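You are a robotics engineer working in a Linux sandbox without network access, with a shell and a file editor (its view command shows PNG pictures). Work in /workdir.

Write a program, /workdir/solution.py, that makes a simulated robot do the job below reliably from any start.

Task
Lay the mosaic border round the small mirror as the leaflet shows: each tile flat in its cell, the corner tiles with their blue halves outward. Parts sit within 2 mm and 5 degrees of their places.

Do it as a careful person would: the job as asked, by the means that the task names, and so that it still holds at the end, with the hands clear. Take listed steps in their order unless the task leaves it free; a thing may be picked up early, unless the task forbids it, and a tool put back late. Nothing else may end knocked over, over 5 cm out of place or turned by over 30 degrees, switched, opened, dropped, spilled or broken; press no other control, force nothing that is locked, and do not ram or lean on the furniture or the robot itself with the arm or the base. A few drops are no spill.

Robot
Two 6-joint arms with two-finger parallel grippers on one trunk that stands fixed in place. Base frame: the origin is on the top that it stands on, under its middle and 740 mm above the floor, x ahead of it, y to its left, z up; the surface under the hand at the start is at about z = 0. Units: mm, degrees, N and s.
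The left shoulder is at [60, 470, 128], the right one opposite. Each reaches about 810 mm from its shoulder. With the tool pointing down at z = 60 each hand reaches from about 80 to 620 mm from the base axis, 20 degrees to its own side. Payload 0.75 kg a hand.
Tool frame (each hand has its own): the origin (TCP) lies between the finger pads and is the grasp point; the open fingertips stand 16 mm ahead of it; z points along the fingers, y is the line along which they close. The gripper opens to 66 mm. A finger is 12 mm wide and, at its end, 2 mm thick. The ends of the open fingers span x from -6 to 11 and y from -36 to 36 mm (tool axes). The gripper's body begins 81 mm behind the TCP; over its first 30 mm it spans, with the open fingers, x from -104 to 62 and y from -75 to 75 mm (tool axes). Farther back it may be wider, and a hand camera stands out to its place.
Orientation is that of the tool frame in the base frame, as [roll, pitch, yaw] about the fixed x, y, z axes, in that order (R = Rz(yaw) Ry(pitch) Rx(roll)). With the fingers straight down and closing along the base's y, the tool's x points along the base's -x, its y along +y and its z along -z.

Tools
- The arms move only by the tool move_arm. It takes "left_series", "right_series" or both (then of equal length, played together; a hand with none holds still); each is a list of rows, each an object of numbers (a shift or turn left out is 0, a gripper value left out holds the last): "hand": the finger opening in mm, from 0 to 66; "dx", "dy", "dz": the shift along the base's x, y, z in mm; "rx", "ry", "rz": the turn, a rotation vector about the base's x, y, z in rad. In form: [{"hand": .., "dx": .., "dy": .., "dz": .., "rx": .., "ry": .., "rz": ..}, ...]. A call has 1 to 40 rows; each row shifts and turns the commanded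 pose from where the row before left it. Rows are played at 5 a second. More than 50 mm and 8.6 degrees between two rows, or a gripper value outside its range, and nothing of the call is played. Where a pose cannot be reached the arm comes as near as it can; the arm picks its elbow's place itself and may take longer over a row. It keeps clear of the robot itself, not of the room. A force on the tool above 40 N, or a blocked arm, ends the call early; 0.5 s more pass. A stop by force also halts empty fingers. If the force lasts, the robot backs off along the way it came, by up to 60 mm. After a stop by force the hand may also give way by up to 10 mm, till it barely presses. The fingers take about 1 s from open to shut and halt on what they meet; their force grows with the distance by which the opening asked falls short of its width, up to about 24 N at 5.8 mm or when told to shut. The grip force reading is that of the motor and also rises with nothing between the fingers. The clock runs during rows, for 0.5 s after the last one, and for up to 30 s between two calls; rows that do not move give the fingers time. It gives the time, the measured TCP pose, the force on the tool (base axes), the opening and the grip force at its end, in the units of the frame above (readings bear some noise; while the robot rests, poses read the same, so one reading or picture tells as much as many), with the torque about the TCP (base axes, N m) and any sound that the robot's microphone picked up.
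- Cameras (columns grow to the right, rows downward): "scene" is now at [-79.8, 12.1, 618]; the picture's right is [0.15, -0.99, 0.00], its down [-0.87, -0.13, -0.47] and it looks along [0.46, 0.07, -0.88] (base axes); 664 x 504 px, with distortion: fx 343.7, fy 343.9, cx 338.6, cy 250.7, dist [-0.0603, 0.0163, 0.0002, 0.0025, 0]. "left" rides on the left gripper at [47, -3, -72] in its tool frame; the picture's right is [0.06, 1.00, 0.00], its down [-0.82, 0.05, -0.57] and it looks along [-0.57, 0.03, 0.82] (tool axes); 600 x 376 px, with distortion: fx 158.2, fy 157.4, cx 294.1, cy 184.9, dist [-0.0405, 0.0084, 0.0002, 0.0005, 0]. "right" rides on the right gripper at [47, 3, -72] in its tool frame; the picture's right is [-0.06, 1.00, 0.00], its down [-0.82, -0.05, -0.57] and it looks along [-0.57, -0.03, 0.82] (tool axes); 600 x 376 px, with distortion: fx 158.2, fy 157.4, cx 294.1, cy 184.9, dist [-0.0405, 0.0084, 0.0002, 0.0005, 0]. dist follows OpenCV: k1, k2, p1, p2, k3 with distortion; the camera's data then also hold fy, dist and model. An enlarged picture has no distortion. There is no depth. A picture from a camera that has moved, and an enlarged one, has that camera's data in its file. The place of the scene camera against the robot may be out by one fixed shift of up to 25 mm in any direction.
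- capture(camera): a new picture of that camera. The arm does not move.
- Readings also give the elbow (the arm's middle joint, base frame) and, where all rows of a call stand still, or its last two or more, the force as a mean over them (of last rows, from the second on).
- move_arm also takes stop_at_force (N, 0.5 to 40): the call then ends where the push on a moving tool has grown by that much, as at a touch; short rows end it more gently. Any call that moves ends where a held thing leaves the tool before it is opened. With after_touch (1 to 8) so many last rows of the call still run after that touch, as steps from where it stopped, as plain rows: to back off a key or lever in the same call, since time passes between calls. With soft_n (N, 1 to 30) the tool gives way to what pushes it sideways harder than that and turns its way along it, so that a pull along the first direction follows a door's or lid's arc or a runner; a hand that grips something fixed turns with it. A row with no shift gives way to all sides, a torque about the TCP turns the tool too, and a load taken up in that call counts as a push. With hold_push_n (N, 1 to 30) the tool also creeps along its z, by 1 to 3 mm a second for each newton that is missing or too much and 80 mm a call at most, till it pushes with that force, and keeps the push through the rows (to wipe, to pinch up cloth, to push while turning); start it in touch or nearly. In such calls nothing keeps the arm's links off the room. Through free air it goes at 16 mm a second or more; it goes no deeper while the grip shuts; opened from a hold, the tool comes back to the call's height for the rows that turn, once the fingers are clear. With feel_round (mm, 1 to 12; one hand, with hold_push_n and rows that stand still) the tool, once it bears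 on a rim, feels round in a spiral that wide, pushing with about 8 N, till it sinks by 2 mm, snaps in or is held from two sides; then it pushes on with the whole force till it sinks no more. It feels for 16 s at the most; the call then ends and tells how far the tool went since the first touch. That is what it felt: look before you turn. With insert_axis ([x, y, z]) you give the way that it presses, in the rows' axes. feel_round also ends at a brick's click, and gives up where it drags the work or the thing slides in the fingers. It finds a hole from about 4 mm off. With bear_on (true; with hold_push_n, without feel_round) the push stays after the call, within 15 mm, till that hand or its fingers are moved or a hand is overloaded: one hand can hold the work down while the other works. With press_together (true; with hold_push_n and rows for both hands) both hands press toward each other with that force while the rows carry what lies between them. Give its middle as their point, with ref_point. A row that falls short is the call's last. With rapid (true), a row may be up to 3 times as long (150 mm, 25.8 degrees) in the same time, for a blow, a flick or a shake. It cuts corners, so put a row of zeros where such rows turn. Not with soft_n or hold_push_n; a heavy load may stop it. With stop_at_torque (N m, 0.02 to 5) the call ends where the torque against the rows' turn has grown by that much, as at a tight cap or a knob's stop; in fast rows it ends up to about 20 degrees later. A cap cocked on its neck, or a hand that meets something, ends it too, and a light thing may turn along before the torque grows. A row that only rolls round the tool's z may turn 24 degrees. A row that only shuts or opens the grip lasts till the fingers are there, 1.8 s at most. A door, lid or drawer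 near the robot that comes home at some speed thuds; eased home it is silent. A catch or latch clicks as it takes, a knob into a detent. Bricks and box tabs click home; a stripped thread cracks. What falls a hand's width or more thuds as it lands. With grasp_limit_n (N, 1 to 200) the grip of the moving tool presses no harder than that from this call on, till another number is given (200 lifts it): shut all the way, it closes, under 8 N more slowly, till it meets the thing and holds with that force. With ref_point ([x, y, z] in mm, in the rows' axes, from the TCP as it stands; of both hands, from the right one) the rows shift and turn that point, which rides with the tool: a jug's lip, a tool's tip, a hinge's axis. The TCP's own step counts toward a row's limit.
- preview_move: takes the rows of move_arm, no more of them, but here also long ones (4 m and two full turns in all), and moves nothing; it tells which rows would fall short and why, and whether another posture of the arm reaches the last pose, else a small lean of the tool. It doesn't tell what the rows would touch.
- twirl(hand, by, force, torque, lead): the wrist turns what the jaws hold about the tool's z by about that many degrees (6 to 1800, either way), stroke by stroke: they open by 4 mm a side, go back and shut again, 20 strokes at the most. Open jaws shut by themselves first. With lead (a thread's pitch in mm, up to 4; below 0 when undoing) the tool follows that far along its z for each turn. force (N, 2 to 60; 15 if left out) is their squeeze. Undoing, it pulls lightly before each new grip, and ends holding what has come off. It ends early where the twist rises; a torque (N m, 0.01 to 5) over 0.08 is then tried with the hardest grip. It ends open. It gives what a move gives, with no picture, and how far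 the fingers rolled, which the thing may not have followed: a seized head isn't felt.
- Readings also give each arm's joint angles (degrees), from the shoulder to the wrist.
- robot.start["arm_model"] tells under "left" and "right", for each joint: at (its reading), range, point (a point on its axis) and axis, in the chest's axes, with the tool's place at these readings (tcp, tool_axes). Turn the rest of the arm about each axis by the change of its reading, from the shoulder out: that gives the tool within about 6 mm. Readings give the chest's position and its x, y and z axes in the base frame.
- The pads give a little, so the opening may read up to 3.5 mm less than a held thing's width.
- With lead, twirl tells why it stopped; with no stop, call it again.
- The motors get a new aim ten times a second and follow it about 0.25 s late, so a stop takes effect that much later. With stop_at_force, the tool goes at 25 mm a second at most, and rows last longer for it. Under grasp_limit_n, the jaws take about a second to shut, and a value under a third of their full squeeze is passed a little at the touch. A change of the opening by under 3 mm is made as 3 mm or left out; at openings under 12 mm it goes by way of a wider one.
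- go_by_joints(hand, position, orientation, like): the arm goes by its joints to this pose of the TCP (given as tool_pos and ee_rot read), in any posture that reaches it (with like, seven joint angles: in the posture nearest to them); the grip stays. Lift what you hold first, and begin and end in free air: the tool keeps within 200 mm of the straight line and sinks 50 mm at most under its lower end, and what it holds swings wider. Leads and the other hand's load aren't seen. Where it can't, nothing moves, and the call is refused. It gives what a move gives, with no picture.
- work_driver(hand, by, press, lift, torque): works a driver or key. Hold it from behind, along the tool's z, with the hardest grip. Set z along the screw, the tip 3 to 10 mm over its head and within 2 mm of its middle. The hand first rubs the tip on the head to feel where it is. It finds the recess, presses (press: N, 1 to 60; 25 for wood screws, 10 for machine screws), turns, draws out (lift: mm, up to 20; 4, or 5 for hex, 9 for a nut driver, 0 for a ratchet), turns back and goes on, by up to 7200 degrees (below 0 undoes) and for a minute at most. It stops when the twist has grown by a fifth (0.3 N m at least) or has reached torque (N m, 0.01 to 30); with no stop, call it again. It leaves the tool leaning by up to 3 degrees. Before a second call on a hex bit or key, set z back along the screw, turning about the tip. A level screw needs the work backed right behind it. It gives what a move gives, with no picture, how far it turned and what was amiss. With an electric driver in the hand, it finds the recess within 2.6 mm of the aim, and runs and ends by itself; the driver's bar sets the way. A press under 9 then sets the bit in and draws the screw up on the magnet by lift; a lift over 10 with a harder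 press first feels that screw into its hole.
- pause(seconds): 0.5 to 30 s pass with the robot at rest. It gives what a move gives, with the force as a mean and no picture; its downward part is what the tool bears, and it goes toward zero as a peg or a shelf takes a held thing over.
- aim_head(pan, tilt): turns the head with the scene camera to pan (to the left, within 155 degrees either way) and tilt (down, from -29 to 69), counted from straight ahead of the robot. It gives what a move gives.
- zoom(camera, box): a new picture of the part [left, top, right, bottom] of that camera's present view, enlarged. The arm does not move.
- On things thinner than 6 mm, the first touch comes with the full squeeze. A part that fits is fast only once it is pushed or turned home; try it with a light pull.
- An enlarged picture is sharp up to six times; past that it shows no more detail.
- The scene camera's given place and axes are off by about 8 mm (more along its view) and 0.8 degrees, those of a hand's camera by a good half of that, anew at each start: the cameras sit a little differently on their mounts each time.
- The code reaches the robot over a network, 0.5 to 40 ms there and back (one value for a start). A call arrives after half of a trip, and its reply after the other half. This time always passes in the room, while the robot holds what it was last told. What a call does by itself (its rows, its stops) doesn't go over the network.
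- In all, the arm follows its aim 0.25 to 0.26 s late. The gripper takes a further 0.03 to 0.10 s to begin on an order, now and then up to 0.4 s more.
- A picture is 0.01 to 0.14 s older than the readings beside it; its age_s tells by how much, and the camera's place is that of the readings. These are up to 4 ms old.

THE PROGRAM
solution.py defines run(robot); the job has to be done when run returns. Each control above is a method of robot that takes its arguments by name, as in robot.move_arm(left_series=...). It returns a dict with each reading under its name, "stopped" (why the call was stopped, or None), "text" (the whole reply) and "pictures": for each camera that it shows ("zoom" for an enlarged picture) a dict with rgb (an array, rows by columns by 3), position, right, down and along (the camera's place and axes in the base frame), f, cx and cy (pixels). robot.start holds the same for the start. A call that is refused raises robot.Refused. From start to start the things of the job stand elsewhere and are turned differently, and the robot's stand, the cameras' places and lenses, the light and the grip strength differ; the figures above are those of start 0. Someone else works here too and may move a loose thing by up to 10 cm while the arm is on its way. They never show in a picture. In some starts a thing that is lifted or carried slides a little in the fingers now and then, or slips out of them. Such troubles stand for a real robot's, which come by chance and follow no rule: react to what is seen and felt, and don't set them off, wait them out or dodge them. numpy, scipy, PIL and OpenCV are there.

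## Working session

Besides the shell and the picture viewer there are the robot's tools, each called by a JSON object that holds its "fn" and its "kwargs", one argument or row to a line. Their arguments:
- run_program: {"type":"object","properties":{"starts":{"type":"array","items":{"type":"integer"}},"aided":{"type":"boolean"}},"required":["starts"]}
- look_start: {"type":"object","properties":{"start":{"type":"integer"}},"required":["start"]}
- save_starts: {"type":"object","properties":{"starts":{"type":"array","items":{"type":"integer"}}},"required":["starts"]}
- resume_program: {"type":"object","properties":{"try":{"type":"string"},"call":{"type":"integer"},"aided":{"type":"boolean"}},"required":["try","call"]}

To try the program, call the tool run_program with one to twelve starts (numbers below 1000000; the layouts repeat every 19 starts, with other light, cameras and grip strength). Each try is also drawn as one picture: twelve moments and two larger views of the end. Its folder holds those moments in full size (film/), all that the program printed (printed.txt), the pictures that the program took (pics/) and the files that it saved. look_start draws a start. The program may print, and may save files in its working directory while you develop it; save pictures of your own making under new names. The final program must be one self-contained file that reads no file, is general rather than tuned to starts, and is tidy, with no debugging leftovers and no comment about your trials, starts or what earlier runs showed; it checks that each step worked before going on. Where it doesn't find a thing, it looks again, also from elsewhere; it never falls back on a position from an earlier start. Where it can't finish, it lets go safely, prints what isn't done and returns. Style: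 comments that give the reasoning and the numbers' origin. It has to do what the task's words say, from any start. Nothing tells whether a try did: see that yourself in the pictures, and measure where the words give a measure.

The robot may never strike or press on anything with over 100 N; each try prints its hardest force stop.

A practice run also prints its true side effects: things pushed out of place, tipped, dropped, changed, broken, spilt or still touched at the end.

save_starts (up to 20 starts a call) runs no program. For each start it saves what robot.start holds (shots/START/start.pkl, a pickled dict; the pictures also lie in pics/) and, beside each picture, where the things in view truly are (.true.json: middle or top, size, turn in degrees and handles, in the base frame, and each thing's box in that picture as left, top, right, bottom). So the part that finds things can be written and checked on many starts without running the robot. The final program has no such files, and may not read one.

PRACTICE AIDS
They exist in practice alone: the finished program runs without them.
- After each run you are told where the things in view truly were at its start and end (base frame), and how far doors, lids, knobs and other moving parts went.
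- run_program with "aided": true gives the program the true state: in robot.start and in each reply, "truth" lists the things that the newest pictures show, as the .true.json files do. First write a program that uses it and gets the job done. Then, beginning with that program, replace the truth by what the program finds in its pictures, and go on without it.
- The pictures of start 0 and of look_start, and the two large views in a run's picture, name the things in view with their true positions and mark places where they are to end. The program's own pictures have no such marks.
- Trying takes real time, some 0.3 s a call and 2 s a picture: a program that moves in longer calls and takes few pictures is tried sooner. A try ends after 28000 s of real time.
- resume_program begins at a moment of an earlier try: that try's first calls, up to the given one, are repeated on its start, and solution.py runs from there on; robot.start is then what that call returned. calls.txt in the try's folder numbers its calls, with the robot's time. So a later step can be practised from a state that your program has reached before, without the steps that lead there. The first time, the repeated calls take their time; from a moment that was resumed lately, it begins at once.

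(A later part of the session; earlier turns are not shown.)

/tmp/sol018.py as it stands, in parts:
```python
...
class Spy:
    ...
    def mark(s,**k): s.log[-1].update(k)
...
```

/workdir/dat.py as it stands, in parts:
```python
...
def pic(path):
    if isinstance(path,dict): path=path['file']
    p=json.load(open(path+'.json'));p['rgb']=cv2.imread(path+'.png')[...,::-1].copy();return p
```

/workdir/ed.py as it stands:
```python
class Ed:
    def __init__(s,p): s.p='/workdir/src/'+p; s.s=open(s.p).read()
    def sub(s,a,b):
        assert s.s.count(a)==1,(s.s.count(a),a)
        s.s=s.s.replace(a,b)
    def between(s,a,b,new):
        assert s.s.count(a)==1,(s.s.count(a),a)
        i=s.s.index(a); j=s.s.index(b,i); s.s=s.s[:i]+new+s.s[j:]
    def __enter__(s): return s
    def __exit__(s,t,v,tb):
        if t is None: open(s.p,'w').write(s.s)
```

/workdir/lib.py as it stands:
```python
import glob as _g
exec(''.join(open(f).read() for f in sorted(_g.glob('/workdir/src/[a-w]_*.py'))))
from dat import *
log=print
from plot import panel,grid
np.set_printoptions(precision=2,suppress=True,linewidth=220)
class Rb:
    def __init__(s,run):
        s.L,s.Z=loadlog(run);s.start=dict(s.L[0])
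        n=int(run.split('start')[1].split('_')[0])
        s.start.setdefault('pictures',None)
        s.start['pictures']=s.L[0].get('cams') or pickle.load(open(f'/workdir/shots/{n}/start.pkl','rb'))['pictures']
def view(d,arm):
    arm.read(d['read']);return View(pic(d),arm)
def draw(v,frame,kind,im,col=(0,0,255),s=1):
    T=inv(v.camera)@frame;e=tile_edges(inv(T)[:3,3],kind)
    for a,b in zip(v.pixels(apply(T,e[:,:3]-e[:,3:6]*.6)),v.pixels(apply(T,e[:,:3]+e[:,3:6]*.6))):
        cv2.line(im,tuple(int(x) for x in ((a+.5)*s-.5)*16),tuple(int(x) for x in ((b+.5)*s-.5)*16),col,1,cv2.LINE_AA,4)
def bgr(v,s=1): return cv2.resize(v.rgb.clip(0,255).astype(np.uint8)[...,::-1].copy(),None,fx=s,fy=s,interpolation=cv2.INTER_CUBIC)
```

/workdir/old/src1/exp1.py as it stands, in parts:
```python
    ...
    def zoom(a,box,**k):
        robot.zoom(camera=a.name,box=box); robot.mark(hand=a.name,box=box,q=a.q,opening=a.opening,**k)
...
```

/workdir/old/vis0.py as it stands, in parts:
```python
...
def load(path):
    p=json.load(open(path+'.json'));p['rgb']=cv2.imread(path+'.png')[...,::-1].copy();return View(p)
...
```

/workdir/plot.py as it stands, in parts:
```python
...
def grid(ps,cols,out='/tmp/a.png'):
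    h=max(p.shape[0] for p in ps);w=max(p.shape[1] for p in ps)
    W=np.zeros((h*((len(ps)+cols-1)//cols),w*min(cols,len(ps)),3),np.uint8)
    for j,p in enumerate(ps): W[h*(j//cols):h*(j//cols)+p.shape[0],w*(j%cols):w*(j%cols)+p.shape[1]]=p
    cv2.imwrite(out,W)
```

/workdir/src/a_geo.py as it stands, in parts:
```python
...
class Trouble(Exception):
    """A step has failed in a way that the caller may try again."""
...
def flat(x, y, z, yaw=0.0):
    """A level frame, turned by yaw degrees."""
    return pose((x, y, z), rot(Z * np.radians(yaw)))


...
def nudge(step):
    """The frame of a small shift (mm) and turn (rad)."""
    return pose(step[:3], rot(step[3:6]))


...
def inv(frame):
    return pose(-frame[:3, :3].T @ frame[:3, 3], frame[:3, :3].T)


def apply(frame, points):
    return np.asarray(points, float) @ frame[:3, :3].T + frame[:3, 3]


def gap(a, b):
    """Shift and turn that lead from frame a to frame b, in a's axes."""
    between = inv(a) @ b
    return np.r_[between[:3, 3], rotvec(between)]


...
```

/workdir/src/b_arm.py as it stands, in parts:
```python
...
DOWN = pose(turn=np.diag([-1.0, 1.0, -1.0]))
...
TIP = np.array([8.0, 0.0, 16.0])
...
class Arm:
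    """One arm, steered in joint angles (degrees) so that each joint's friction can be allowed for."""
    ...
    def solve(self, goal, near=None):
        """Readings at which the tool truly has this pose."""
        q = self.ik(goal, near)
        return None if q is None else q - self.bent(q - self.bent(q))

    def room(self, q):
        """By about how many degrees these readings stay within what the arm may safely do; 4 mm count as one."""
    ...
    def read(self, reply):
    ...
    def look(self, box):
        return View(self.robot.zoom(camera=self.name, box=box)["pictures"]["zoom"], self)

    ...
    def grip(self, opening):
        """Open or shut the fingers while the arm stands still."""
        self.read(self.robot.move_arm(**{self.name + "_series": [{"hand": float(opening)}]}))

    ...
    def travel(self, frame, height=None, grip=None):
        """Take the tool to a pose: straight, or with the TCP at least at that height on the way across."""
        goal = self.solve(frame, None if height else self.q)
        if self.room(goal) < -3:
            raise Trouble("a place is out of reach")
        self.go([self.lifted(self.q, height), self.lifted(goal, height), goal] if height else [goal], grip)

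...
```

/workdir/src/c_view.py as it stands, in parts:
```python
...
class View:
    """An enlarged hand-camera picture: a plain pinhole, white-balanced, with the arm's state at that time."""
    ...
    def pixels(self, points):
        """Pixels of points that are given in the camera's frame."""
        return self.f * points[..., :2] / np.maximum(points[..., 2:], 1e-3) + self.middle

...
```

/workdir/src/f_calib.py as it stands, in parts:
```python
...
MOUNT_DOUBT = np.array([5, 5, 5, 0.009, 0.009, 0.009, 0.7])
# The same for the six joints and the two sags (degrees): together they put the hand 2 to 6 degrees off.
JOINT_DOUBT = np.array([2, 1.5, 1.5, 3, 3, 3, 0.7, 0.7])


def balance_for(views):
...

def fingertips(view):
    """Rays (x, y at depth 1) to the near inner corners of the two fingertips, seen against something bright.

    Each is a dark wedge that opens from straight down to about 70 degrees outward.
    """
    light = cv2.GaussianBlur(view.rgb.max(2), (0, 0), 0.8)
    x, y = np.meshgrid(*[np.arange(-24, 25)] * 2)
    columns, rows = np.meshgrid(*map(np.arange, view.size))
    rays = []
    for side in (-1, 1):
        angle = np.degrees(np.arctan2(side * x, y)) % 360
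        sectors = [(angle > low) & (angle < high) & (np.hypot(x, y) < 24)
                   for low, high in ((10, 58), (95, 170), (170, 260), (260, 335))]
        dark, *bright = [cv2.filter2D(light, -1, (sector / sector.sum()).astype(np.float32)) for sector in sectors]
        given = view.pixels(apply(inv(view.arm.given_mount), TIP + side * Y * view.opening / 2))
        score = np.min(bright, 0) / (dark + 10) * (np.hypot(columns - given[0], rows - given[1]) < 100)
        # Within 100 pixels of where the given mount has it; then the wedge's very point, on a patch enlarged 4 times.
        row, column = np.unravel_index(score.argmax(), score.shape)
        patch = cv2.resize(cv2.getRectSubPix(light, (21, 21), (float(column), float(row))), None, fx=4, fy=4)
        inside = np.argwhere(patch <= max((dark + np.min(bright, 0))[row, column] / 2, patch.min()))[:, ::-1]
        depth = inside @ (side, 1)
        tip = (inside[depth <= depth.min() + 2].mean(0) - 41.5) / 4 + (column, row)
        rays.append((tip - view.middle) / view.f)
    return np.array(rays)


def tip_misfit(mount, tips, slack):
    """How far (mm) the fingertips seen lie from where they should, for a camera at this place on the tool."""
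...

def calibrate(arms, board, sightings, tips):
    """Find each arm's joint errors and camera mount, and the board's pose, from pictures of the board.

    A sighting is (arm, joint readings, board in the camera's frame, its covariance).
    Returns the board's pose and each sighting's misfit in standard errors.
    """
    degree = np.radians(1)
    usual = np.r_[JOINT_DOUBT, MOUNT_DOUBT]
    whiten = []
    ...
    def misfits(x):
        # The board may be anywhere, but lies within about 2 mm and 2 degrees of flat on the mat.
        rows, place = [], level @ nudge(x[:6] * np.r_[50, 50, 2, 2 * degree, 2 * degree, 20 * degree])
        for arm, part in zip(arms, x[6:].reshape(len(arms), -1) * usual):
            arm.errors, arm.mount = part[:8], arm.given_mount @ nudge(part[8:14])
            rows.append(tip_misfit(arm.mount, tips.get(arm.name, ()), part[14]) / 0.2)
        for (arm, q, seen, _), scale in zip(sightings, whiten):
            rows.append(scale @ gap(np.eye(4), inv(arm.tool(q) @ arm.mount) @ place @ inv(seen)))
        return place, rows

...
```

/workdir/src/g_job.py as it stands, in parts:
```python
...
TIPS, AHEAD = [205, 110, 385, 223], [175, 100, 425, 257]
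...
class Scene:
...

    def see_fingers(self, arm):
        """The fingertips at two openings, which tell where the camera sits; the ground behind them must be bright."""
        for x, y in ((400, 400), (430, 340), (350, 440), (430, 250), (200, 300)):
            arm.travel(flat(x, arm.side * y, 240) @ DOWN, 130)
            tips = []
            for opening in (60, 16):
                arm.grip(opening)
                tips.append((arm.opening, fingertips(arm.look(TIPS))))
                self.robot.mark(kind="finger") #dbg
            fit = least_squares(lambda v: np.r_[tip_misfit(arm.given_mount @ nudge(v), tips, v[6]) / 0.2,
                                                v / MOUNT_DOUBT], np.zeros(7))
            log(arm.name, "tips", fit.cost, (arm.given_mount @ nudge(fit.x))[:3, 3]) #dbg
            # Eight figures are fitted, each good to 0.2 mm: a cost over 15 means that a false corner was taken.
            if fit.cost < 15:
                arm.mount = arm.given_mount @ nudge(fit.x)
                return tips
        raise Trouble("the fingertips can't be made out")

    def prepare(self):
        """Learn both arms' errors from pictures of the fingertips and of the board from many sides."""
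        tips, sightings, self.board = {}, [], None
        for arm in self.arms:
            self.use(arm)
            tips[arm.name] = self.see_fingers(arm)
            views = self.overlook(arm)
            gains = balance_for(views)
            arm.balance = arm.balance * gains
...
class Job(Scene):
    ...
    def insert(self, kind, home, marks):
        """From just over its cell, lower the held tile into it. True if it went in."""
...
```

```bash
cd /workdir; cat runs/023_start1902/calls.txt | tr '\n' ';' | cut -c1-1800; echo; ls runs/023_start1902/pics | tr '\n' ' '; python3 - <<'E'
import glob,cv2,sys
sys.path.insert(0,'/workdir')
from plot import grid
ims=[]
for f in sorted(glob.glob('/workdir/runs/023_start1902/pics/*zoom*.png')):
    im=cv2.resize(cv2.imread(f),(400,251));cv2.putText(im,f.split('/')[-1][:3],(5,20),0,.6,(0,0,255),2);ims.append(im)
grid(ims,4)
E
```

```text
1 1.6 s go_by_joints;2 3.1 s go_by_joints;3 4.0 s move_arm;4 5.0 s move_arm;5 5.0 s zoom;6 6.4 s move_arm;7 6.5 s zoom;8 7.7 s move_arm;9 9.1 s move_arm;10 9.1 s zoom;11 10.5 s move_arm;12 10.6 s zoom;13 12.2 s move_arm;14 13.6 s move_arm;15 13.6 s zoom;16 15.1 s move_arm;17 15.1 s zoom;18 17.1 s move_arm;19 18.5 s move_arm;20 18.5 s zoom;21 20.0 s move_arm;22 20.0 s zoom;23 21.7 s move_arm;24 23.0 s move_arm;25 23.0 s zoom;26 24.5 s move_arm;27 24.5 s zoom;28 25.8 s move_arm;29 27.1 s move_arm;30 27.1 s zoom;31 28.6 s move_arm;32 28.6 s zoom;33 30.3 s move_arm;34 31.6 s move_arm;35 31.6 s zoom;36 33.1 s move_arm;37 33.1 s zoom;38 35.2 s move_arm;39 36.5 s move_arm;40 36.5 s zoom;41 38.0 s move_arm;42 38.0 s zoom;43 39.8 s move_arm;44 41.1 s move_arm;45 41.1 s zoom;46 42.6 s move_arm;47 42.6 s zoom;48 43.9 s move_arm;49 45.2 s move_arm;50 45.2 s zoom;51 46.7 s move_arm;52 46.7 s zoom;53 48.4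 s move_arm;54 49.7 s move_arm;55 49.8 s zoom;56 51.2 s move_arm;57 51.2 s zoom;58 53.3 s move_arm;59 54.6 s move_arm;60 54.7 s zoom;61 56.1 s move_arm;62 56.1 s zoom;63 57.8 s move_arm;

000_left.json 000_left.png 000_right.json 000_right.png 000_scene.json 000_scene.png 005_zoom.json 005_zoom.png 008_zoom.json 008_zoom.png 011_zoom.json 011_zoom.png 013_zoom.json 013_zoom.png 017_zoom.json 017_zoom.png 019_zoom.json 019_zoom.png 023_zoom.json 023_zoom.png 025_zoom.json 025_zoom.png 028_zoom.json 028_zoom.png 031_zoom.json 031_zoom.png 034_zoom.json 034_zoom.png 036_zoom.json 036_zoom.png 040_zoom.json 040_zoom.png 042_zoom.json 042_zoom.png 046_zoom.json 046_zoom.png 048_zoom.json 048_zoom.png 051_zoom.json 051_zoom.png 054_zoom.json 054_zoom.png 057_zoom.json 057_zoom.png 059_zoom.json 059_zoom.png 063_zoom.json 063_zoom.png 065_zoom.json 065_zoom.png 069_zoom.json 069_zoom.png 071_zoom.json 071_zoom.png 
```

View /tmp/a.png

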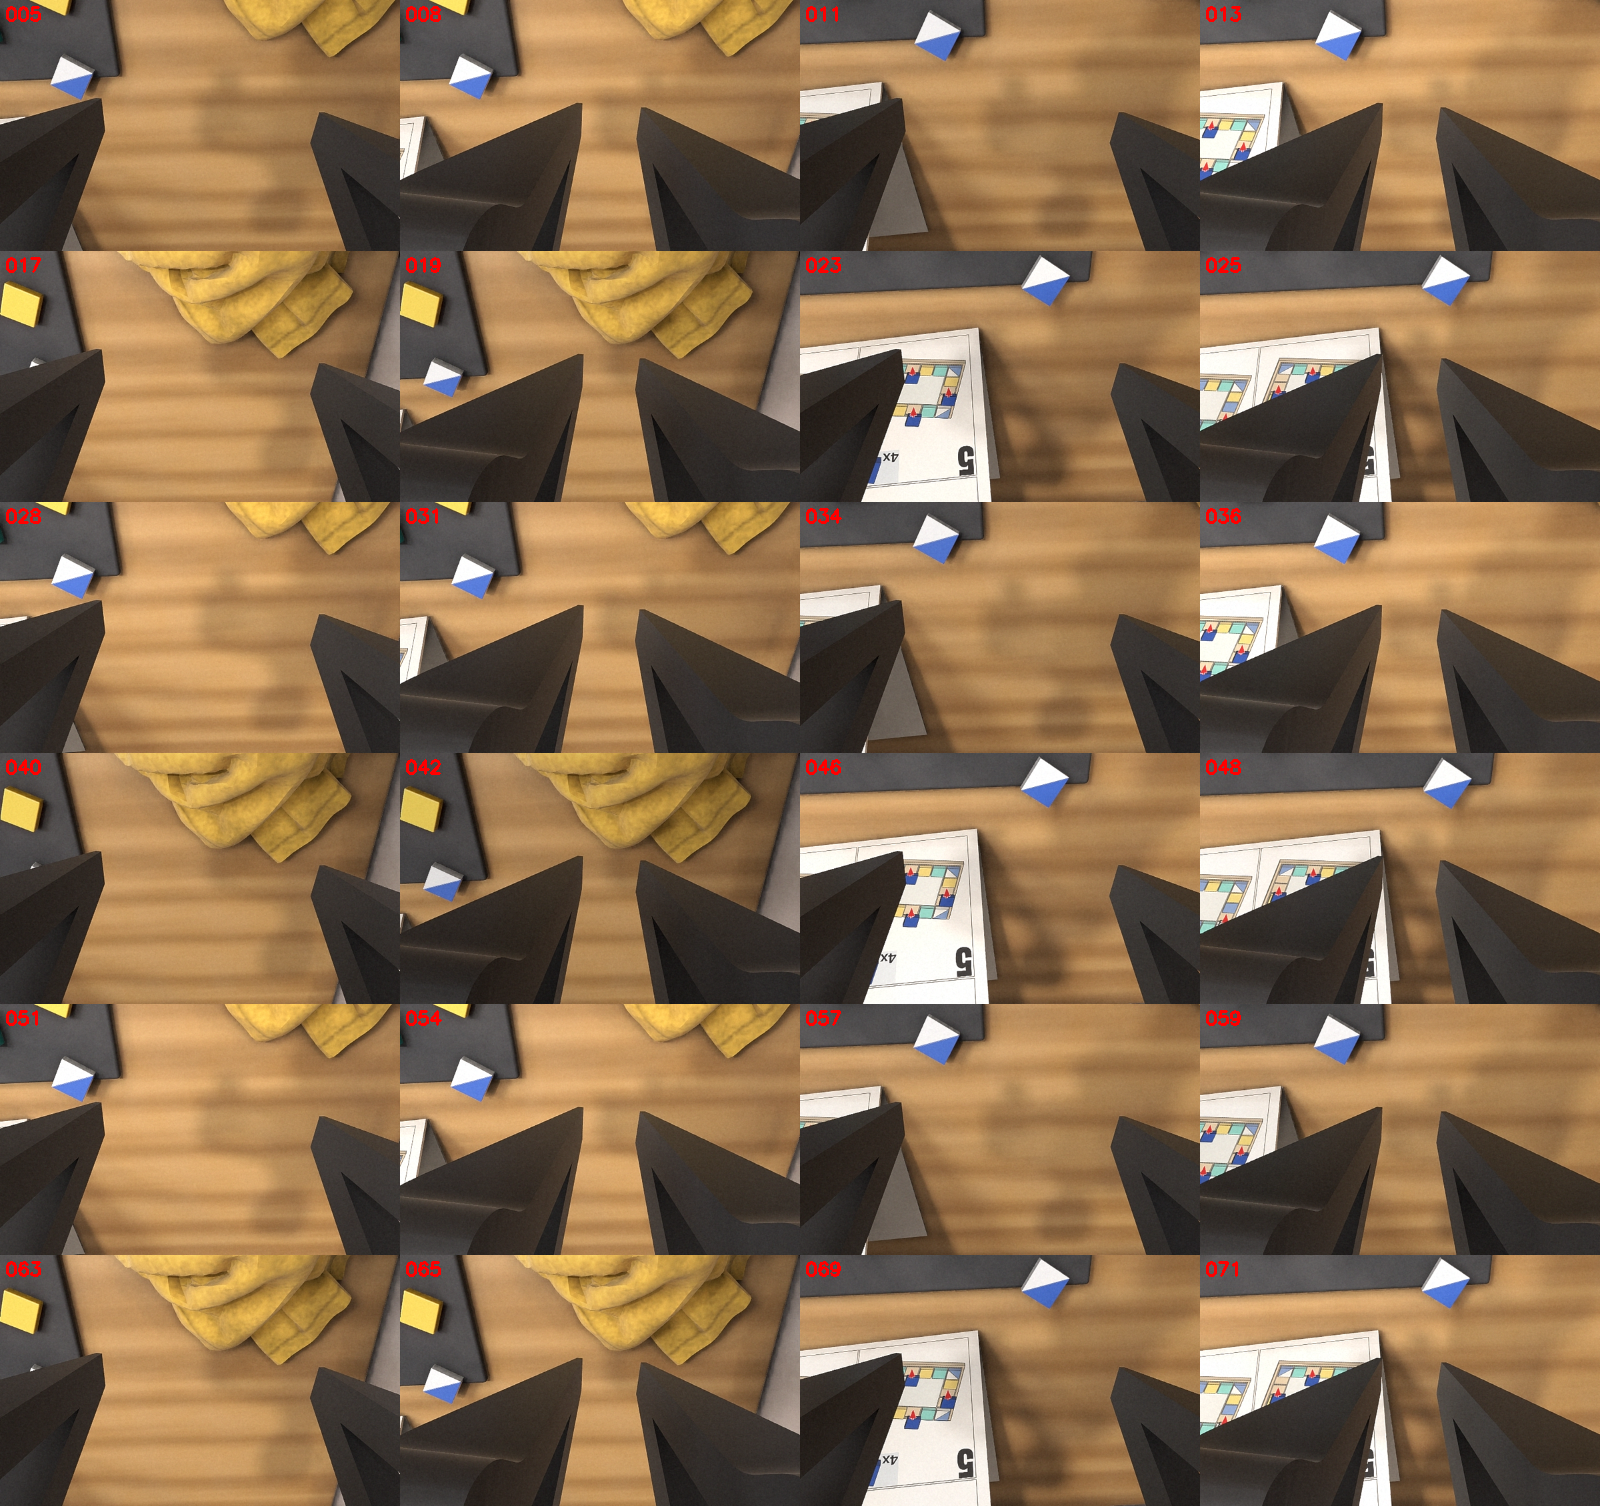

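{"fn": "save_starts", "kwargs": {
  "starts": [1902]
}}

```text
shots/1902: start.pkl, pics/000_scene.true.json, pics/000_right.true.json, pics/000_left.true.json
```

```bash
cd /workdir && cat runs/023_start1902/pics/005_zoom.json; cat dat.py; grep -h "tips" runs/02[0-2]*/dbg.txt | sort -k3 -n -r | head -12; grep -h " tips" runs/0*/dbg.txt | wc -l
```

```text
{"position": [352.7, 398.9, 312.2], "right": [-0.0643, 0.9979, 0.0015], "down": [0.8175, 0.0517, 0.5735], "along": [0.5722, 0.0382, -0.8192], "f": 514.4, "cx": 297.1, "cy": 250.1, "age_s": 0.034}import pickle,glob,json,numpy as np,cv2
def loadlog(run):
    L=pickle.load(open(f'/workdir/runs/{run}/log.pkl','rb'))
    F=sorted(glob.glob(f'/workdir/runs/{run}/pics/*_zoom.png'),key=lambda p:int(p.split('/')[-1].split('_')[0]))
    Z=[d for d in L if d['tag']=='zoom'];assert len(F)==len(Z),(len(F),len(Z))
    last=None
    for d in L:
        if 'left_tool_pos' in d:last=d
        elif d['tag']=='zoom': d['read']=last
    for d,f in zip(Z,F): d['file']=f[:-4]
    return L,Z
def pic(path):
    if isinstance(path,dict): path=path['file']
    p=json.load(open(path+'.json'));p['rgb']=cv2.imread(path+'.png')[...,::-1].copy();return p
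left tips 1415.764027896033 [ 39.5   -2.68 -57.25]
left tips 1209.1596502811915 [ 32.68   3.64 -37.84]
left tips 1204.5152210970682 [ 34.06   6.34 -39.92]
left tips 1055.8930796829875 [ 33.97   6.29 -39.21]
left tips 1043.7499627303762 [ 34.16   6.4  -39.7 ]
left tips 990.4414098213009 [ 32.95   5.73 -36.51]
left tips 787.3271574591279 [ 34.47   5.21 -40.98]
left tips 7.467607874184873 [ 36.9   -0.07 -57.91]
right tips 3.957913884437753 [ 42.36  -2.89 -61.91]
left tips 3.6973849557320917 [ 41.82  -3.05 -60.88]
left tips 2.2411941396070834 [ 41.5    2.45 -65.69]
left tips 1.5986642411069951 [ 45.93  -5.13 -64.71]
89
```

```bash
cd /workdir && cat > t55.py <<'E'
from lib import *
import glob,re
class R: pass
rb=R();rb.start=pickle.load(open('shots/1902/start.pkl','rb'))
arm=Arm(rb,'left');arm.q=arm.q
F=sorted(glob.glob('runs/023_start1902/pics/*zoom.png'))[:8]
ims=[]
for a,b in zip(F[::2],F[1::2]):
    tips=[]
    for f,o in ((a,60),(b,16)):
        arm.opening=o;v=View(pic(f[:-4]),arm);r=fingertips(v);tips.append((o,r));im=bgr(v)
        for p in r*v.f+v.middle: cv2.circle(im,tuple(int(x) for x in p),4,(0,0,255))
        for s in(-1,1): cv2.circle(im,tuple(int(x) for x in v.pixels(apply(inv(arm.given_mount),TIP+s*Y*o/2))),4,(0,255,0))
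        ims.append(im)
    fit=least_squares(lambda v: np.r_[tip_misfit(arm.given_mount @ nudge(v), tips, v[6]) / 0.2, v / MOUNT_DOUBT], np.zeros(7))
    print(fit.cost,fit.fun,fit.x[:3],(arm.given_mount@nudge(fit.x))[:3,3])
grid(ims[:4],2)
# spread of mounts over runs
V=[]
for f in sorted(glob.glob('runs/0*/log.pkl')):
    run=f.split('/')[1]
    if run<'016': continue
    try:
        r=Rb(run);cal=[d for d in r.L if 'cal' in d][0]['cal']
    except Exception as e: continue
    for n in cal:
        a=Arm(r,n);g=gap(a.given_mount,cal[n][1]);V.append(np.r_[g[:3],np.degrees(g[3:]),cal[n][0]])
V=np.unique(np.round(V,1),axis=0);print(len(V));print('mean',V.mean(0));print('sd',V.std(0));print('max',abs(V).max(0))
E
python3 t55.py
```

```text
1198.8089885343352 [-24.61   2.12 -10.41   0.36  15.68   3.73  19.41  -6.27   1.1   -1.74   7.46   0.55  -9.53  -1.26 -29.16] [ 5.51 -8.71 37.32] [ 32.91   5.23 -36.6 ]
1107.111049705128 [-23.37   1.79 -10.54   0.16  14.82   3.14  19.16  -5.16   1.08  -1.65   7.06   0.55  -9.34  -1.45 -28.06] [ 5.41 -8.26 35.3 ] [ 33.7    5.08 -38.51]
1191.4816807230325 [-24.35   2.36 -10.3    0.58  15.37   3.73  19.34  -6.74   1.07  -1.75   7.45   0.54  -9.33  -1.17 -29.33] [ 5.34 -8.73 37.24] [ 32.96   5.06 -36.65]
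1000.2275352269254 [-21.03  -1.91  -9.7   -3.6   12.86  10.66  17.94  -5.21   1.    -1.44   6.66   0.51  -9.01  -1.32 -26.24] [ 5.02 -7.19 33.28] [ 33.96   4.67 -40.78]
70
mean [-0.08  0.1   0.6   0.15 -0.05 -0.04  0.42  0.12 -0.1  -0.95 -0.15 -0.3  -0.03 -0.01]
sd [3.18 2.33 5.85 0.29 0.28 0.25 0.85 0.44 0.42 2.3  1.52 2.37 0.25 0.09]
max [ 9.7  6.2 18.6  0.7  0.9  0.7  1.8  1.   1.2  4.7  3.2  5.5  0.7  0.2]
```

View /tmp/a.png

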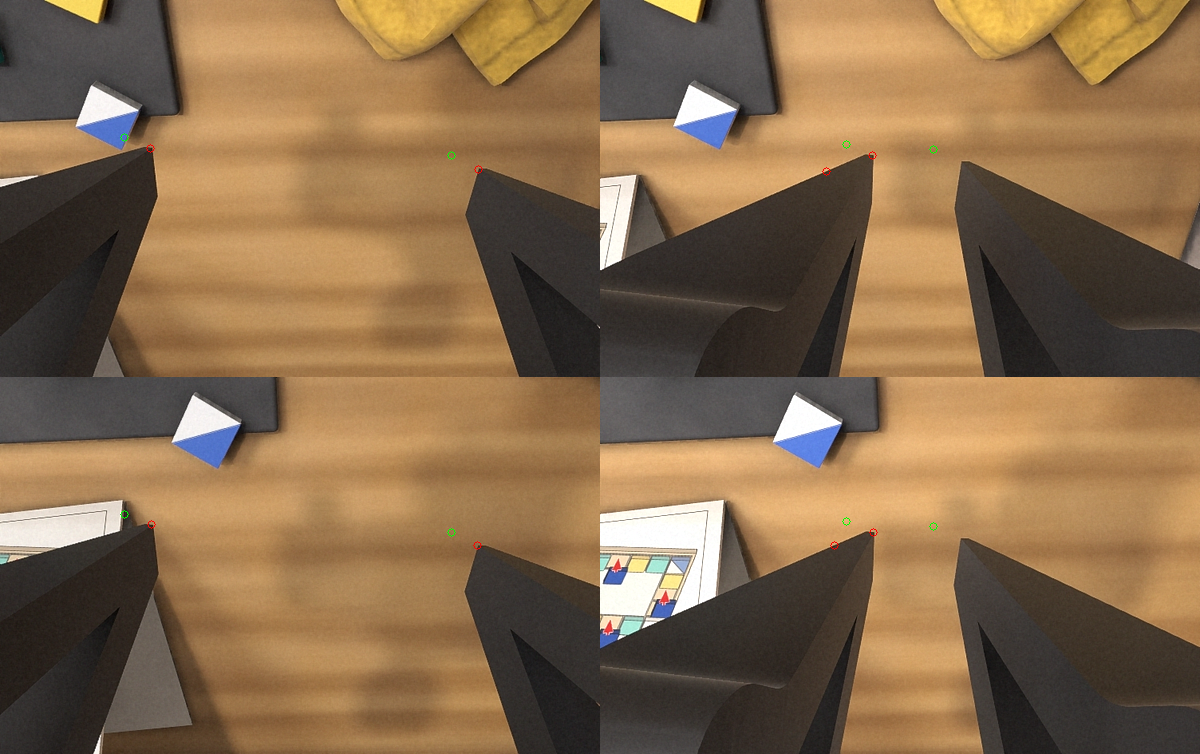

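```bash
cd /workdir && cat > t56.py <<'E'
from lib import *
import glob
class R: pass
rb=R();rb.start=pickle.load(open('shots/1902/start.pkl','rb'))
arm=Arm(rb,'left');arm.opening=16
view=View(pic('runs/023_start1902/pics/008_zoom'),arm)
print(fingertips(view)*view.f+view.middle)
light = cv2.GaussianBlur(view.rgb.max(2), (0, 0), 0.8)
x, y = np.meshgrid(*[np.arange(-24, 25)] * 2)
columns, rows = np.meshgrid(*map(np.arange, view.size));ims=[]
for side in (-1, 1):
    angle = np.degrees(np.arctan2(side * x, y)) % 360
    sectors = [(angle > low) & (angle < high) & (np.hypot(x, y) < 24) for low, high in ((10, 58), (95, 170), (170, 260), (260, 335))]
    dark, *bright = [cv2.filter2D(light, -1, (sector / sector.sum()).astype(np.float32)) for sector in sectors]
    score = np.min(bright, 0) / (dark + 10)
    given = view.pixels(apply(inv(view.arm.given_mount), TIP + side * Y * view.opening / 2))
    s2=score* (np.hypot(columns - given[0], rows - given[1]) < 100)
    print(side,given,np.unravel_index(s2.argmax(), score.shape),s2.max(),[(c,r,score[r,c],dark[r,c],[b[r,c] for b in bright]) for c,r in ((272,155),(365,161),(226,171))])
    ims.append(cv2.cvtColor(np.uint8(np.clip(score*90,0,255)),cv2.COLOR_GRAY2BGR))
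grid(ims,2)
E
python3 t56.py
```

```text
[[272.34 155.16]
 [226.51 171.04]]
-1 [246.07 144.57] (np.int64(155), np.int64(269)) 2.3095875 [(272, 155, np.float32(2.2629137), np.float32(76.51614), [np.float32(197.84676), np.float32(195.77856), np.float32(200.3717)]), (365, 161, np.float32(0.7089284), np.float32(149.76758), [np.float32(169.07901), np.float32(165.137), np.float32(113.26378)]), (226, 171, np.float32(0.9050002), np.float32(68.17912), [np.float32(206.79411), np.float32(181.88498), np.float32(70.75212)])]
1 [333.1  149.35] (np.int64(161), np.int64(234)) 1.968646 [(272, 155, np.float32(0.4724225), np.float32(210.89714), [np.float32(192.66667), np.float32(199.99297), np.float32(104.35678)]), (365, 161, np.float32(1.8546727), np.float32(78.74313), [np.float32(164.58946), np.float32(168.76913), np.float32(173.87743)]), (226, 171, np.float32(1.6951957), np.float32(68.70585), [np.float32(170.39769), np.float32(204.51216), np.float32(133.42181)])]
```

View /tmp/a.png

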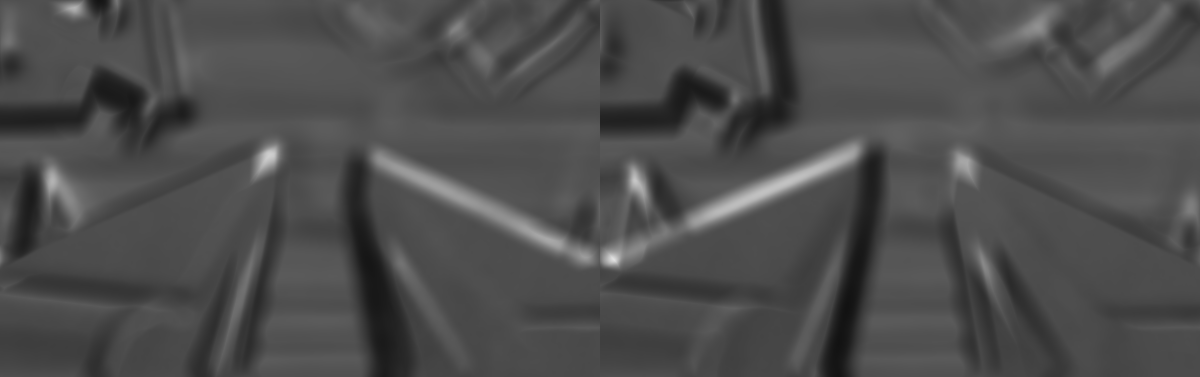

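```bash
cd /workdir && cat > t57.py <<'E'
from lib import *
import glob,json
class R: pass
items=[]
for f in sorted(glob.glob('runs/0*/log.pkl')):
    run=f.split('/')[1]
    if run<'016': continue
    try: r=Rb(run)
    except Exception: continue
    for d in r.Z:
        if d['kind']=='finger': items.append((run,r,d['hand'],d['file'],d['read'][d['hand']+'_opening']))
rb=R();rb.start=pickle.load(open('shots/1902/start.pkl','rb'))
for i,f in enumerate(sorted(glob.glob('runs/023_start1902/pics/*zoom.png'))[:8]): items.append(('1902',rb,'left',f[:-4],(60,16)[i%2]))
x, y = np.meshgrid(*[np.arange(-24, 25)] * 2)
OPT={'old':((10, 58), (95, 170), (170, 260), (260, 335)),'new':((10, 58), (95, 170), (170, 260), (260, 300),(300,335)),'new2':((10, 58), (95,130),(130,200),(200, 290), (290,335))}
res={k:[] for k in OPT}
for run,r,hand,f,o in items:
    arm=Arm(r,hand);arm.opening=o;view=View(pic(f),arm)
    light = cv2.GaussianBlur(view.rgb.max(2), (0, 0), 0.8);columns, rows = np.meshgrid(*map(np.arange, view.size))
    for side in(-1,1):
        angle = np.degrees(np.arctan2(side * x, y)) % 360
        given = view.pixels(apply(inv(view.arm.given_mount), TIP + side * Y * view.opening / 2))
        for k,S in OPT.items():
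            sectors = [(angle > low) & (angle < high) & (np.hypot(x, y) < 24) for low, high in S]
            dark, *bright = [cv2.filter2D(light, -1, (sector / sector.sum()).astype(np.float32)) for sector in sectors]
            s=np.min(bright, 0) / (dark + 10)* (np.hypot(columns - given[0], rows - given[1]) < 100)
            rr,c=np.unravel_index(s.argmax(), s.shape);s2=(s*(np.hypot(columns-c,rows-rr)>25)).max()
            res[k].append((s.max(),s2,c,rr,np.hypot(c-given[0],rr-given[1])))
print(len(items))
for k,v in res.items():
    v=np.array(v);print(k,'best pct',np.percentile(v[:,0],[0,2,10,50]),'ratio pct',np.percentile(v[:,0]/v[:,1],[0,2,5,10,50]),'dist',np.percentile(v[:,4],[50,90,98,100]))
a,b=np.array(res['old']),np.array(res['new'])
for i in np.where((np.hypot(*(a-b)[:,2:4].T)>3)|(b[:,0]/b[:,1]<1.2))[0]: print(items[i//2][0],items[i//2][2:],i%2,a[i],b[i])
E
python3 t57.py
```

```text
170
old best pct [1.33 1.81 1.94 2.41] ratio pct [1.   1.02 1.07 1.14 1.63] dist [20.33 39.96 99.52 99.96]
new best pct [1.33 1.75 1.91 2.37] ratio pct [1.01 1.1  1.12 1.21 1.67] dist [20.19 34.9  59.47 97.78]
new2 best pct [1.3  1.76 1.9  2.37] ratio pct [1.01 1.07 1.11 1.19 1.7 ] dist [20.37 36.73 70.4  99.65]
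016_start1 ('left', '/workdir/runs/016_start1/pics/017_zoom', 59.5) 0 [  3.23   1.88 109.   139.    36.33] [  2.96   1.88 103.   144.    41.31]
016_start1 ('left', '/workdir/runs/016_start1/pics/017_zoom', 59.5) 1 [  2.06   1.29 460.   160.     6.  ] [  2.04   1.29 459.   164.     3.76]
016_start10 ('left', '/workdir/runs/016_start10/pics/005_zoom', 60.1) 1 [  1.94   1.23 441.   185.    24.88] [  1.9    1.2  442.   182.    21.77]
016_start10 ('left', '/workdir/runs/016_start10/pics/008_zoom', 16.0) 1 [  2.13   2.03 339.   176.    19.73] [  2.06   1.78 338.   176.    19.56]
016_start10 ('right', '/workdir/runs/016_start10/pics/036_zoom', 16.4) 1 [  2.05   1.85 346.   120.    28.21] [  2.05   1.85 346.   120.    28.21]
016_start12 ('left', '/workdir/runs/016_start12/pics/008_zoom', 16.3) 0 [  2.44   2.14 306.   131.    54.82] [  2.36   2.02 307.   130.    56.17]
016_start5 ('left', '/workdir/runs/016_start5/pics/008_zoom', 15.7) 1 [  2.02   1.98 236.   163.    99.86] [  1.95   1.74 336.   169.    11.6 ]
016_start5 ('left', '/workdir/runs/016_start5/pics/013_zoom', 15.7) 1 [  1.89   1.88 337.   169.    11.67] [  1.88   1.66 338.   171.    13.79]
017_start10 ('left', '/workdir/runs/017_start10/pics/005_zoom', 60.1) 1 [  1.94   1.23 441.   185.    24.88] [  1.91   1.2  442.   182.    21.77]
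017_start10 ('left', '/workdir/runs/017_start10/pics/008_zoom', 16.0) 1 [  2.13   2.03 339.   176.    19.73] [  2.06   1.78 338.   176.    19.56]
017_start10 ('right', '/workdir/runs/017_start10/pics/034_zoom', 60.1) 1 [  2.49   1.63 469.   113.    29.5 ] [  2.47   1.63 468.   116.    26.34]
017_start10 ('right', '/workdir/runs/017_start10/pics/036_zoom', 16.4) 1 [  2.06   1.86 346.   120.    28.21] [  2.06   1.86 346.   120.    28.21]
017_start12 ('left', '/workdir/runs/017_start12/pics/008_zoom', 16.3) 0 [  2.44   2.15 306.   131.    54.82] [  2.36   2.01 307.   130.    56.17]
017_start6 ('left', '/workdir/runs/017_start6/pics/008_zoom', 16.6) 0 [  2.23   1.52 272.   148.    23.34] [  2.17   1.52 269.   150.    20.  ]
018_start11 ('left', '/workdir/runs/018_start11/pics/008_zoom', 15.8) 1 [  1.92   1.9  373.   158.    29.79] [  1.92   1.65 373.   158.    29.79]
018_start14 ('right', '/workdir/runs/018_start14/pics/036_zoom', 15.8) 0 [  2.36   1.54 263.   124.    31.16] [  2.34   1.54 264.   129.    26.95]
018_start8 ('left', '/workdir/runs/018_start8/pics/008_zoom', 15.7) 1 [  1.86   1.83 236.   158.    99.51] [  1.83   1.62 337.   168.    16.52]
018_start8 ('left', '/workdir/runs/018_start8/pics/011_zoom', 59.6) 1 [  2.01   1.12 442.   174.    19.11] [  1.95   1.12 441.   178.    23.02]
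020_start11 ('left', '/workdir/runs/020_start11/pics/008_zoom', 15.8) 1 [  1.93   1.88 247.   157.    99.91] [  1.88   1.68 373.   158.    29.79]
020_start11 ('left', '/workdir/runs/020_start11/pics/013_zoom', 15.8) 0 [  1.82   1.37 285.   148.    26.08] [  1.79   1.1  283.   156.    27.85]
020_start15 ('right', '/workdir/runs/020_start15/pics/036_zoom', 16.2) 1 [  2.15   2.03 382.   139.    46.75] [  2.08   1.78 381.   140.    45.6 ]
020_start17 ('left', '/workdir/runs/020_start17/pics/008_zoom', 16.4) 1 [  1.9    1.69 341.   139.     7.92] [  1.89   1.69 340.   138.     9.34]
020_start17 ('right', '/workdir/runs/020_start17/pics/034_zoom', 60.0) 1 [  2.62   1.12 487.   153.    31.39] [  2.61   1.12 488.   150.    31.47]
020_start17 ('right', '/workdir/runs/020_start17/pics/036_zoom', 16.6) 1 [  2.24   2.21 373.   155.    34.84] [  2.23   1.96 371.   155.    32.87]
021_start20 ('left', '/workdir/runs/021_start20/pics/013_zoom', 15.5) 1 [  2.43   1.94 246.   157.    92.65] [  2.25   1.89 245.   154.    93.39]
021_start20 ('left', '/workdir/runs/021_start20/pics/019_zoom', 16.4) 1 [  2.     2.   241.   156.    99.96] [  1.99   1.74 361.   163.    25.49]
021_start24 ('right', '/workdir/runs/021_start24/pics/034_zoom', 60.0) 1 [  2.49   1.53 464.   143.     5.95] [  2.46   1.53 463.   146.     6.67]
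021_start26 ('left', '/workdir/runs/021_start26/pics/008_zoom', 16.4) 0 [  2.78   1.68 234.   166.    27.49] [  2.73   1.61 235.   169.    29.35]
021_start32 ('left', '/workdir/runs/021_start32/pics/008_zoom', 16.5) 1 [  1.96   1.95 366.   136.    28.16] [  1.96   1.64 366.   136.    28.16]
021_start32 ('right', '/workdir/runs/021_start32/pics/034_zoom', 60.0) 1 [  2.42   1.59 436.   145.    22.64] [  2.36   1.59 436.   149.    23.47]
021_start34 ('left', '/workdir/runs/021_start34/pics/008_zoom', 15.7) 1 [  1.95   1.8  237.   156.    99.56] [  1.79   1.68 354.   161.    17.76]
021_start34 ('left', '/workdir/runs/021_start34/pics/011_zoom', 60.4) 1 [  1.88   1.21 470.   170.    15.58] [  1.85   1.2  470.   166.    14.6 ]
021_start34 ('left', '/workdir/runs/021_start34/pics/013_zoom', 15.8) 1 [  1.94   1.7  237.   155.    99.85] [  1.67   1.65 353.   161.    16.51]
021_start34 ('left', '/workdir/runs/021_start34/pics/017_zoom', 60.3) 0 [  1.33   1.22 142.   149.    12.34] [  1.33   1.22 142.   149.    12.34]
021_start34 ('left', '/workdir/runs/021_start34/pics/017_zoom', 60.3) 1 [  1.71   1.65 474.   168.    19.13] [  1.71   1.53 474.   168.    19.13]
021_start34 ('left', '/workdir/runs/021_start34/pics/019_zoom', 15.5) 1 [  1.77   1.66 237.   156.    99.02] [  1.61   1.6  358.   161.    22.24]
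021_start34 ('left', '/workdir/runs/021_start34/pics/023_zoom', 60.3) 0 [  3.04   1.36 141.   151.    11.98] [  2.87   1.34 143.   146.    13.06]
021_start34 ('left', '/workdir/runs/021_start34/pics/025_zoom', 16.1) 0 [  2.11   1.17 263.   160.    14.07] [  2.09   1.27 264.   153.    13.23]
021_start37 ('left', '/workdir/runs/021_start37/pics/008_zoom', 15.7) 1 [  1.83   1.65 354.   135.    22.64] [  1.8    1.65 355.   136.    22.07]
022_start38 ('right', '/workdir/runs/022_start38/pics/034_zoom', 60.0) 1 [  2.34   2.1  459.   143.     3.2 ] [  2.33   2.1  458.   145.     2.51]
022_start48 ('left', '/workdir/runs/022_start48/pics/008_zoom', 15.5) 1 [  1.69   1.46 344.   127.    30.99] [  1.69   1.46 342.   127.    31.46]
022_start48 ('right', '/workdir/runs/022_start48/pics/037_zoom', 15.8) 1 [  2.22   2.12 353.   144.    18.37] [  2.2    1.86 351.   144.    16.47]
1902 ('left', 'runs/023_start1902/pics/005_zoom', 60) 0 [  2.22   1.2  142.   153.    23.04] [  2.16   1.2  153.   150.    30.87]
1902 ('left', 'runs/023_start1902/pics/008_zoom', 16) 1 [  1.97   1.86 234.   161.    99.78] [  1.86   1.72 365.   162.    34.32]
1902 ('left', 'runs/023_start1902/pics/011_zoom', 60) 1 [  1.98   1.19 476.   171.    29.23] [  1.96   1.19 477.   168.    28.69]
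1902 ('left', 'runs/023_start1902/pics/013_zoom', 16) 1 [  2.03   1.93 242.   158.    91.51] [  1.86   1.75 361.   160.    29.86]
1902 ('left', 'runs/023_start1902/pics/019_zoom', 16) 1 [  1.8   1.7 234.  162.   99.9] [  1.7    1.63 359.   162.    28.82]
1902 ('left', 'runs/023_start1902/pics/023_zoom', 60) 0 [  3.83   1.24 148.   149.    25.9 ] [  3.83   1.24 151.   148.    28.27]
1902 ('left', 'runs/023_start1902/pics/025_zoom', 16) 0 [  1.67   1.32 285.   144.    38.94] [  1.46   1.3  287.   143.    40.96]
1902 ('left', 'runs/023_start1902/pics/025_zoom', 16) 1 [  2.42   1.88 252.   152.    81.14] [  1.98   1.81 252.   149.    81.1 ]
```

```bash
cd /workdir && cat > /tmp/e3.py <<'EOF'
import sys; sys.path.insert(0,'/workdir')
from ed import Ed
with Ed('f_calib.py') as e:
    e.sub('''def fingertips(view):
    """Rays (x, y at depth 1) to the near inner corners of the two fingertips, seen against something bright.

    Each is a dark wedge that opens from straight down to about 70 degrees outward.
''','''def fingertips(view, mount, within):
    """Rays (x, y at depth 1) to the near inner corners of the two fingertips, seen against something bright.

    Each is a dark wedge that opens from straight down to about 70 degrees outward, and is sought within so many
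    pixels of where a camera on that mount would see it.
''')
    e.sub("inv(view.arm.given_mount), TIP","inv(mount), TIP")
    e.sub("rows - given[1]) < 100)","rows - given[1]) < within)")
    e.sub('''        # Within 100 pixels of where the given mount has it; then the wedge's very point, on a patch enlarged 4 times.
        row, column = np.unravel_index(score.argmax(), score.shape)
''','''        row, column = np.unravel_index(score.argmax(), score.shape)
        # The wedge's very point is then taken from a patch that is enlarged 4 times.
''')
    e.sub('''def calibrate(arms''','''def fit_mount(arm, tips):
    """The camera's place on the tool that explains the fingertips seen, and the misfit in standard errors."""
    fit = least_squares(lambda v: np.r_[tip_misfit(arm.given_mount @ nudge(v), tips, v[6]) / TIP_DOUBT,
                                        v / MOUNT_DOUBT], np.zeros(7))
    return arm.given_mount @ nudge(fit.x), np.linalg.norm(fit.fun)


def calibrate(arms''')
    e.sub("part[14]) / 0.2)","part[14]) / TIP_DOUBT)")
    e.sub('''JOINT_DOUBT = np.array([2, 1.5, 1.5, 3, 3, 3, 0.7, 0.7])
''','''JOINT_DOUBT = np.array([2, 1.5, 1.5, 3, 3, 3, 0.7, 0.7])
TIP_DOUBT = 0.2  # a fingertip is found to a pixel, which is 0.2 mm there
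''')
with Ed('g_job.py') as e:
    e.between('    def see_fingers(self, arm):','    def prepare','''    def see_fingers(self, arm):
        """The fingertips at two openings, which tell where the camera sits; the ground behind them must be bright."""
        for x, y in ((400, 400), (430, 340), (350, 440), (440, 430), (430, 250), (430, 120)):
            arm.travel(flat(x, arm.side * y, 240) @ DOWN, 130)
            tips, mount = [], arm.given_mount
            # Close together, one finger's edge could pass for the other's tip; the first picture narrows the search.
            for opening, within in ((60, 80), (16, 20)):
                arm.grip(opening)
                tips.append((arm.opening, fingertips(arm.look(TIPS), mount, within)))
                self.robot.mark(kind="finger") #dbg
                mount, misfit = fit_mount(arm, tips)
            log(arm.name, "tips", misfit, mount[:3, 3]) #dbg
            if misfit < 6:
                arm.mount = mount
                return tips
        raise Trouble("the fingertips can't be made out")

''')
EOF
python3 /tmp/e3.py; cat > t58.py <<'E'
exec(open('t57.py').read().split('x, y = np.meshgrid')[0])
out=[]
for a,b in zip(items[::2],items[1::2]):
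    arm=Arm(a[1],a[2]);tips=[];mount=arm.given_mount;ms=[];d=[]
    for it,within in ((a,80),(b,20)):
        arm.opening=it[4];v=View(pic(it[3]),arm);r=fingertips(v,mount,within);tips.append((it[4],r))
        d.append(np.linalg.norm(r*v.f+v.middle-v.pixels(apply(inv(mount),[TIP+s*Y*it[4]/2 for s in(-1,1)])),axis=1).max())
        mount,m=fit_mount(arm,tips);ms.append(m)
    out.append(ms+d)
    if ms[1]>3 or a[0]=='1902': print(a[0],a[2],a[3][-8:],np.array(ms),np.array(d),mount[:3,3])
print(len(out),np.percentile(out,[50,90,100],axis=0))
for a in (Arm(rb,'left'),Arm(rb,'right')): print([round(a.room(a.solve(flat(x,a.side*y,240)@DOWN)),1) for x,y in ((400, 400), (430, 340), (350, 440), (440, 430), (430, 250), (430, 120))])
E
python3 t58.py
```

```text
016_start1 left 005_zoom [ 1.84 11.75] [35.18 16.12] [ 43.96  -0.36 -65.91]
016_start1 left 011_zoom [ 1.85 11.71] [35.91 17.86] [ 42.3    0.89 -62.89]
021_start20 left 011_zoom [ 1.58 15.63] [32.9  27.23] [ 43.05  -1.5  -59.93]
021_start34 left 017_zoom [3.34 6.52] [23.53  7.35] [ 49.21  -3.88 -74.16]
022_start48 left 005_zoom [3.81 3.86] [73.63  0.95] [ 36.9   -0.07 -57.91]
1902 left 005_zoom [1.41 1.79] [30.85  1.55] [ 48.25  -6.29 -70.81]
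1902 left 011_zoom [1.44 1.59] [29.88  0.97] [ 48.35  -6.27 -71.09]
1902 left 017_zoom [1.38 1.63] [30.34  1.12] [ 47.97  -6.16 -70.23]
1902 left 023_zoom [ 1.38 15.22] [31.01 19.65] [ 46.7   -6.72 -69.57]
85 [[ 1.32  1.54 26.18  0.86]
 [ 2.05  2.47 40.27  1.43]
 [ 3.81 15.63 73.63 27.23]]
[np.float64(13.6), np.float64(18.9), np.float64(11.0), np.float64(13.4), np.float64(23.1), np.float64(4.8)]
[np.float64(13.6), np.float64(18.9), np.float64(11.0), np.float64(13.4), np.float64(23.1), np.float64(4.7)]
```

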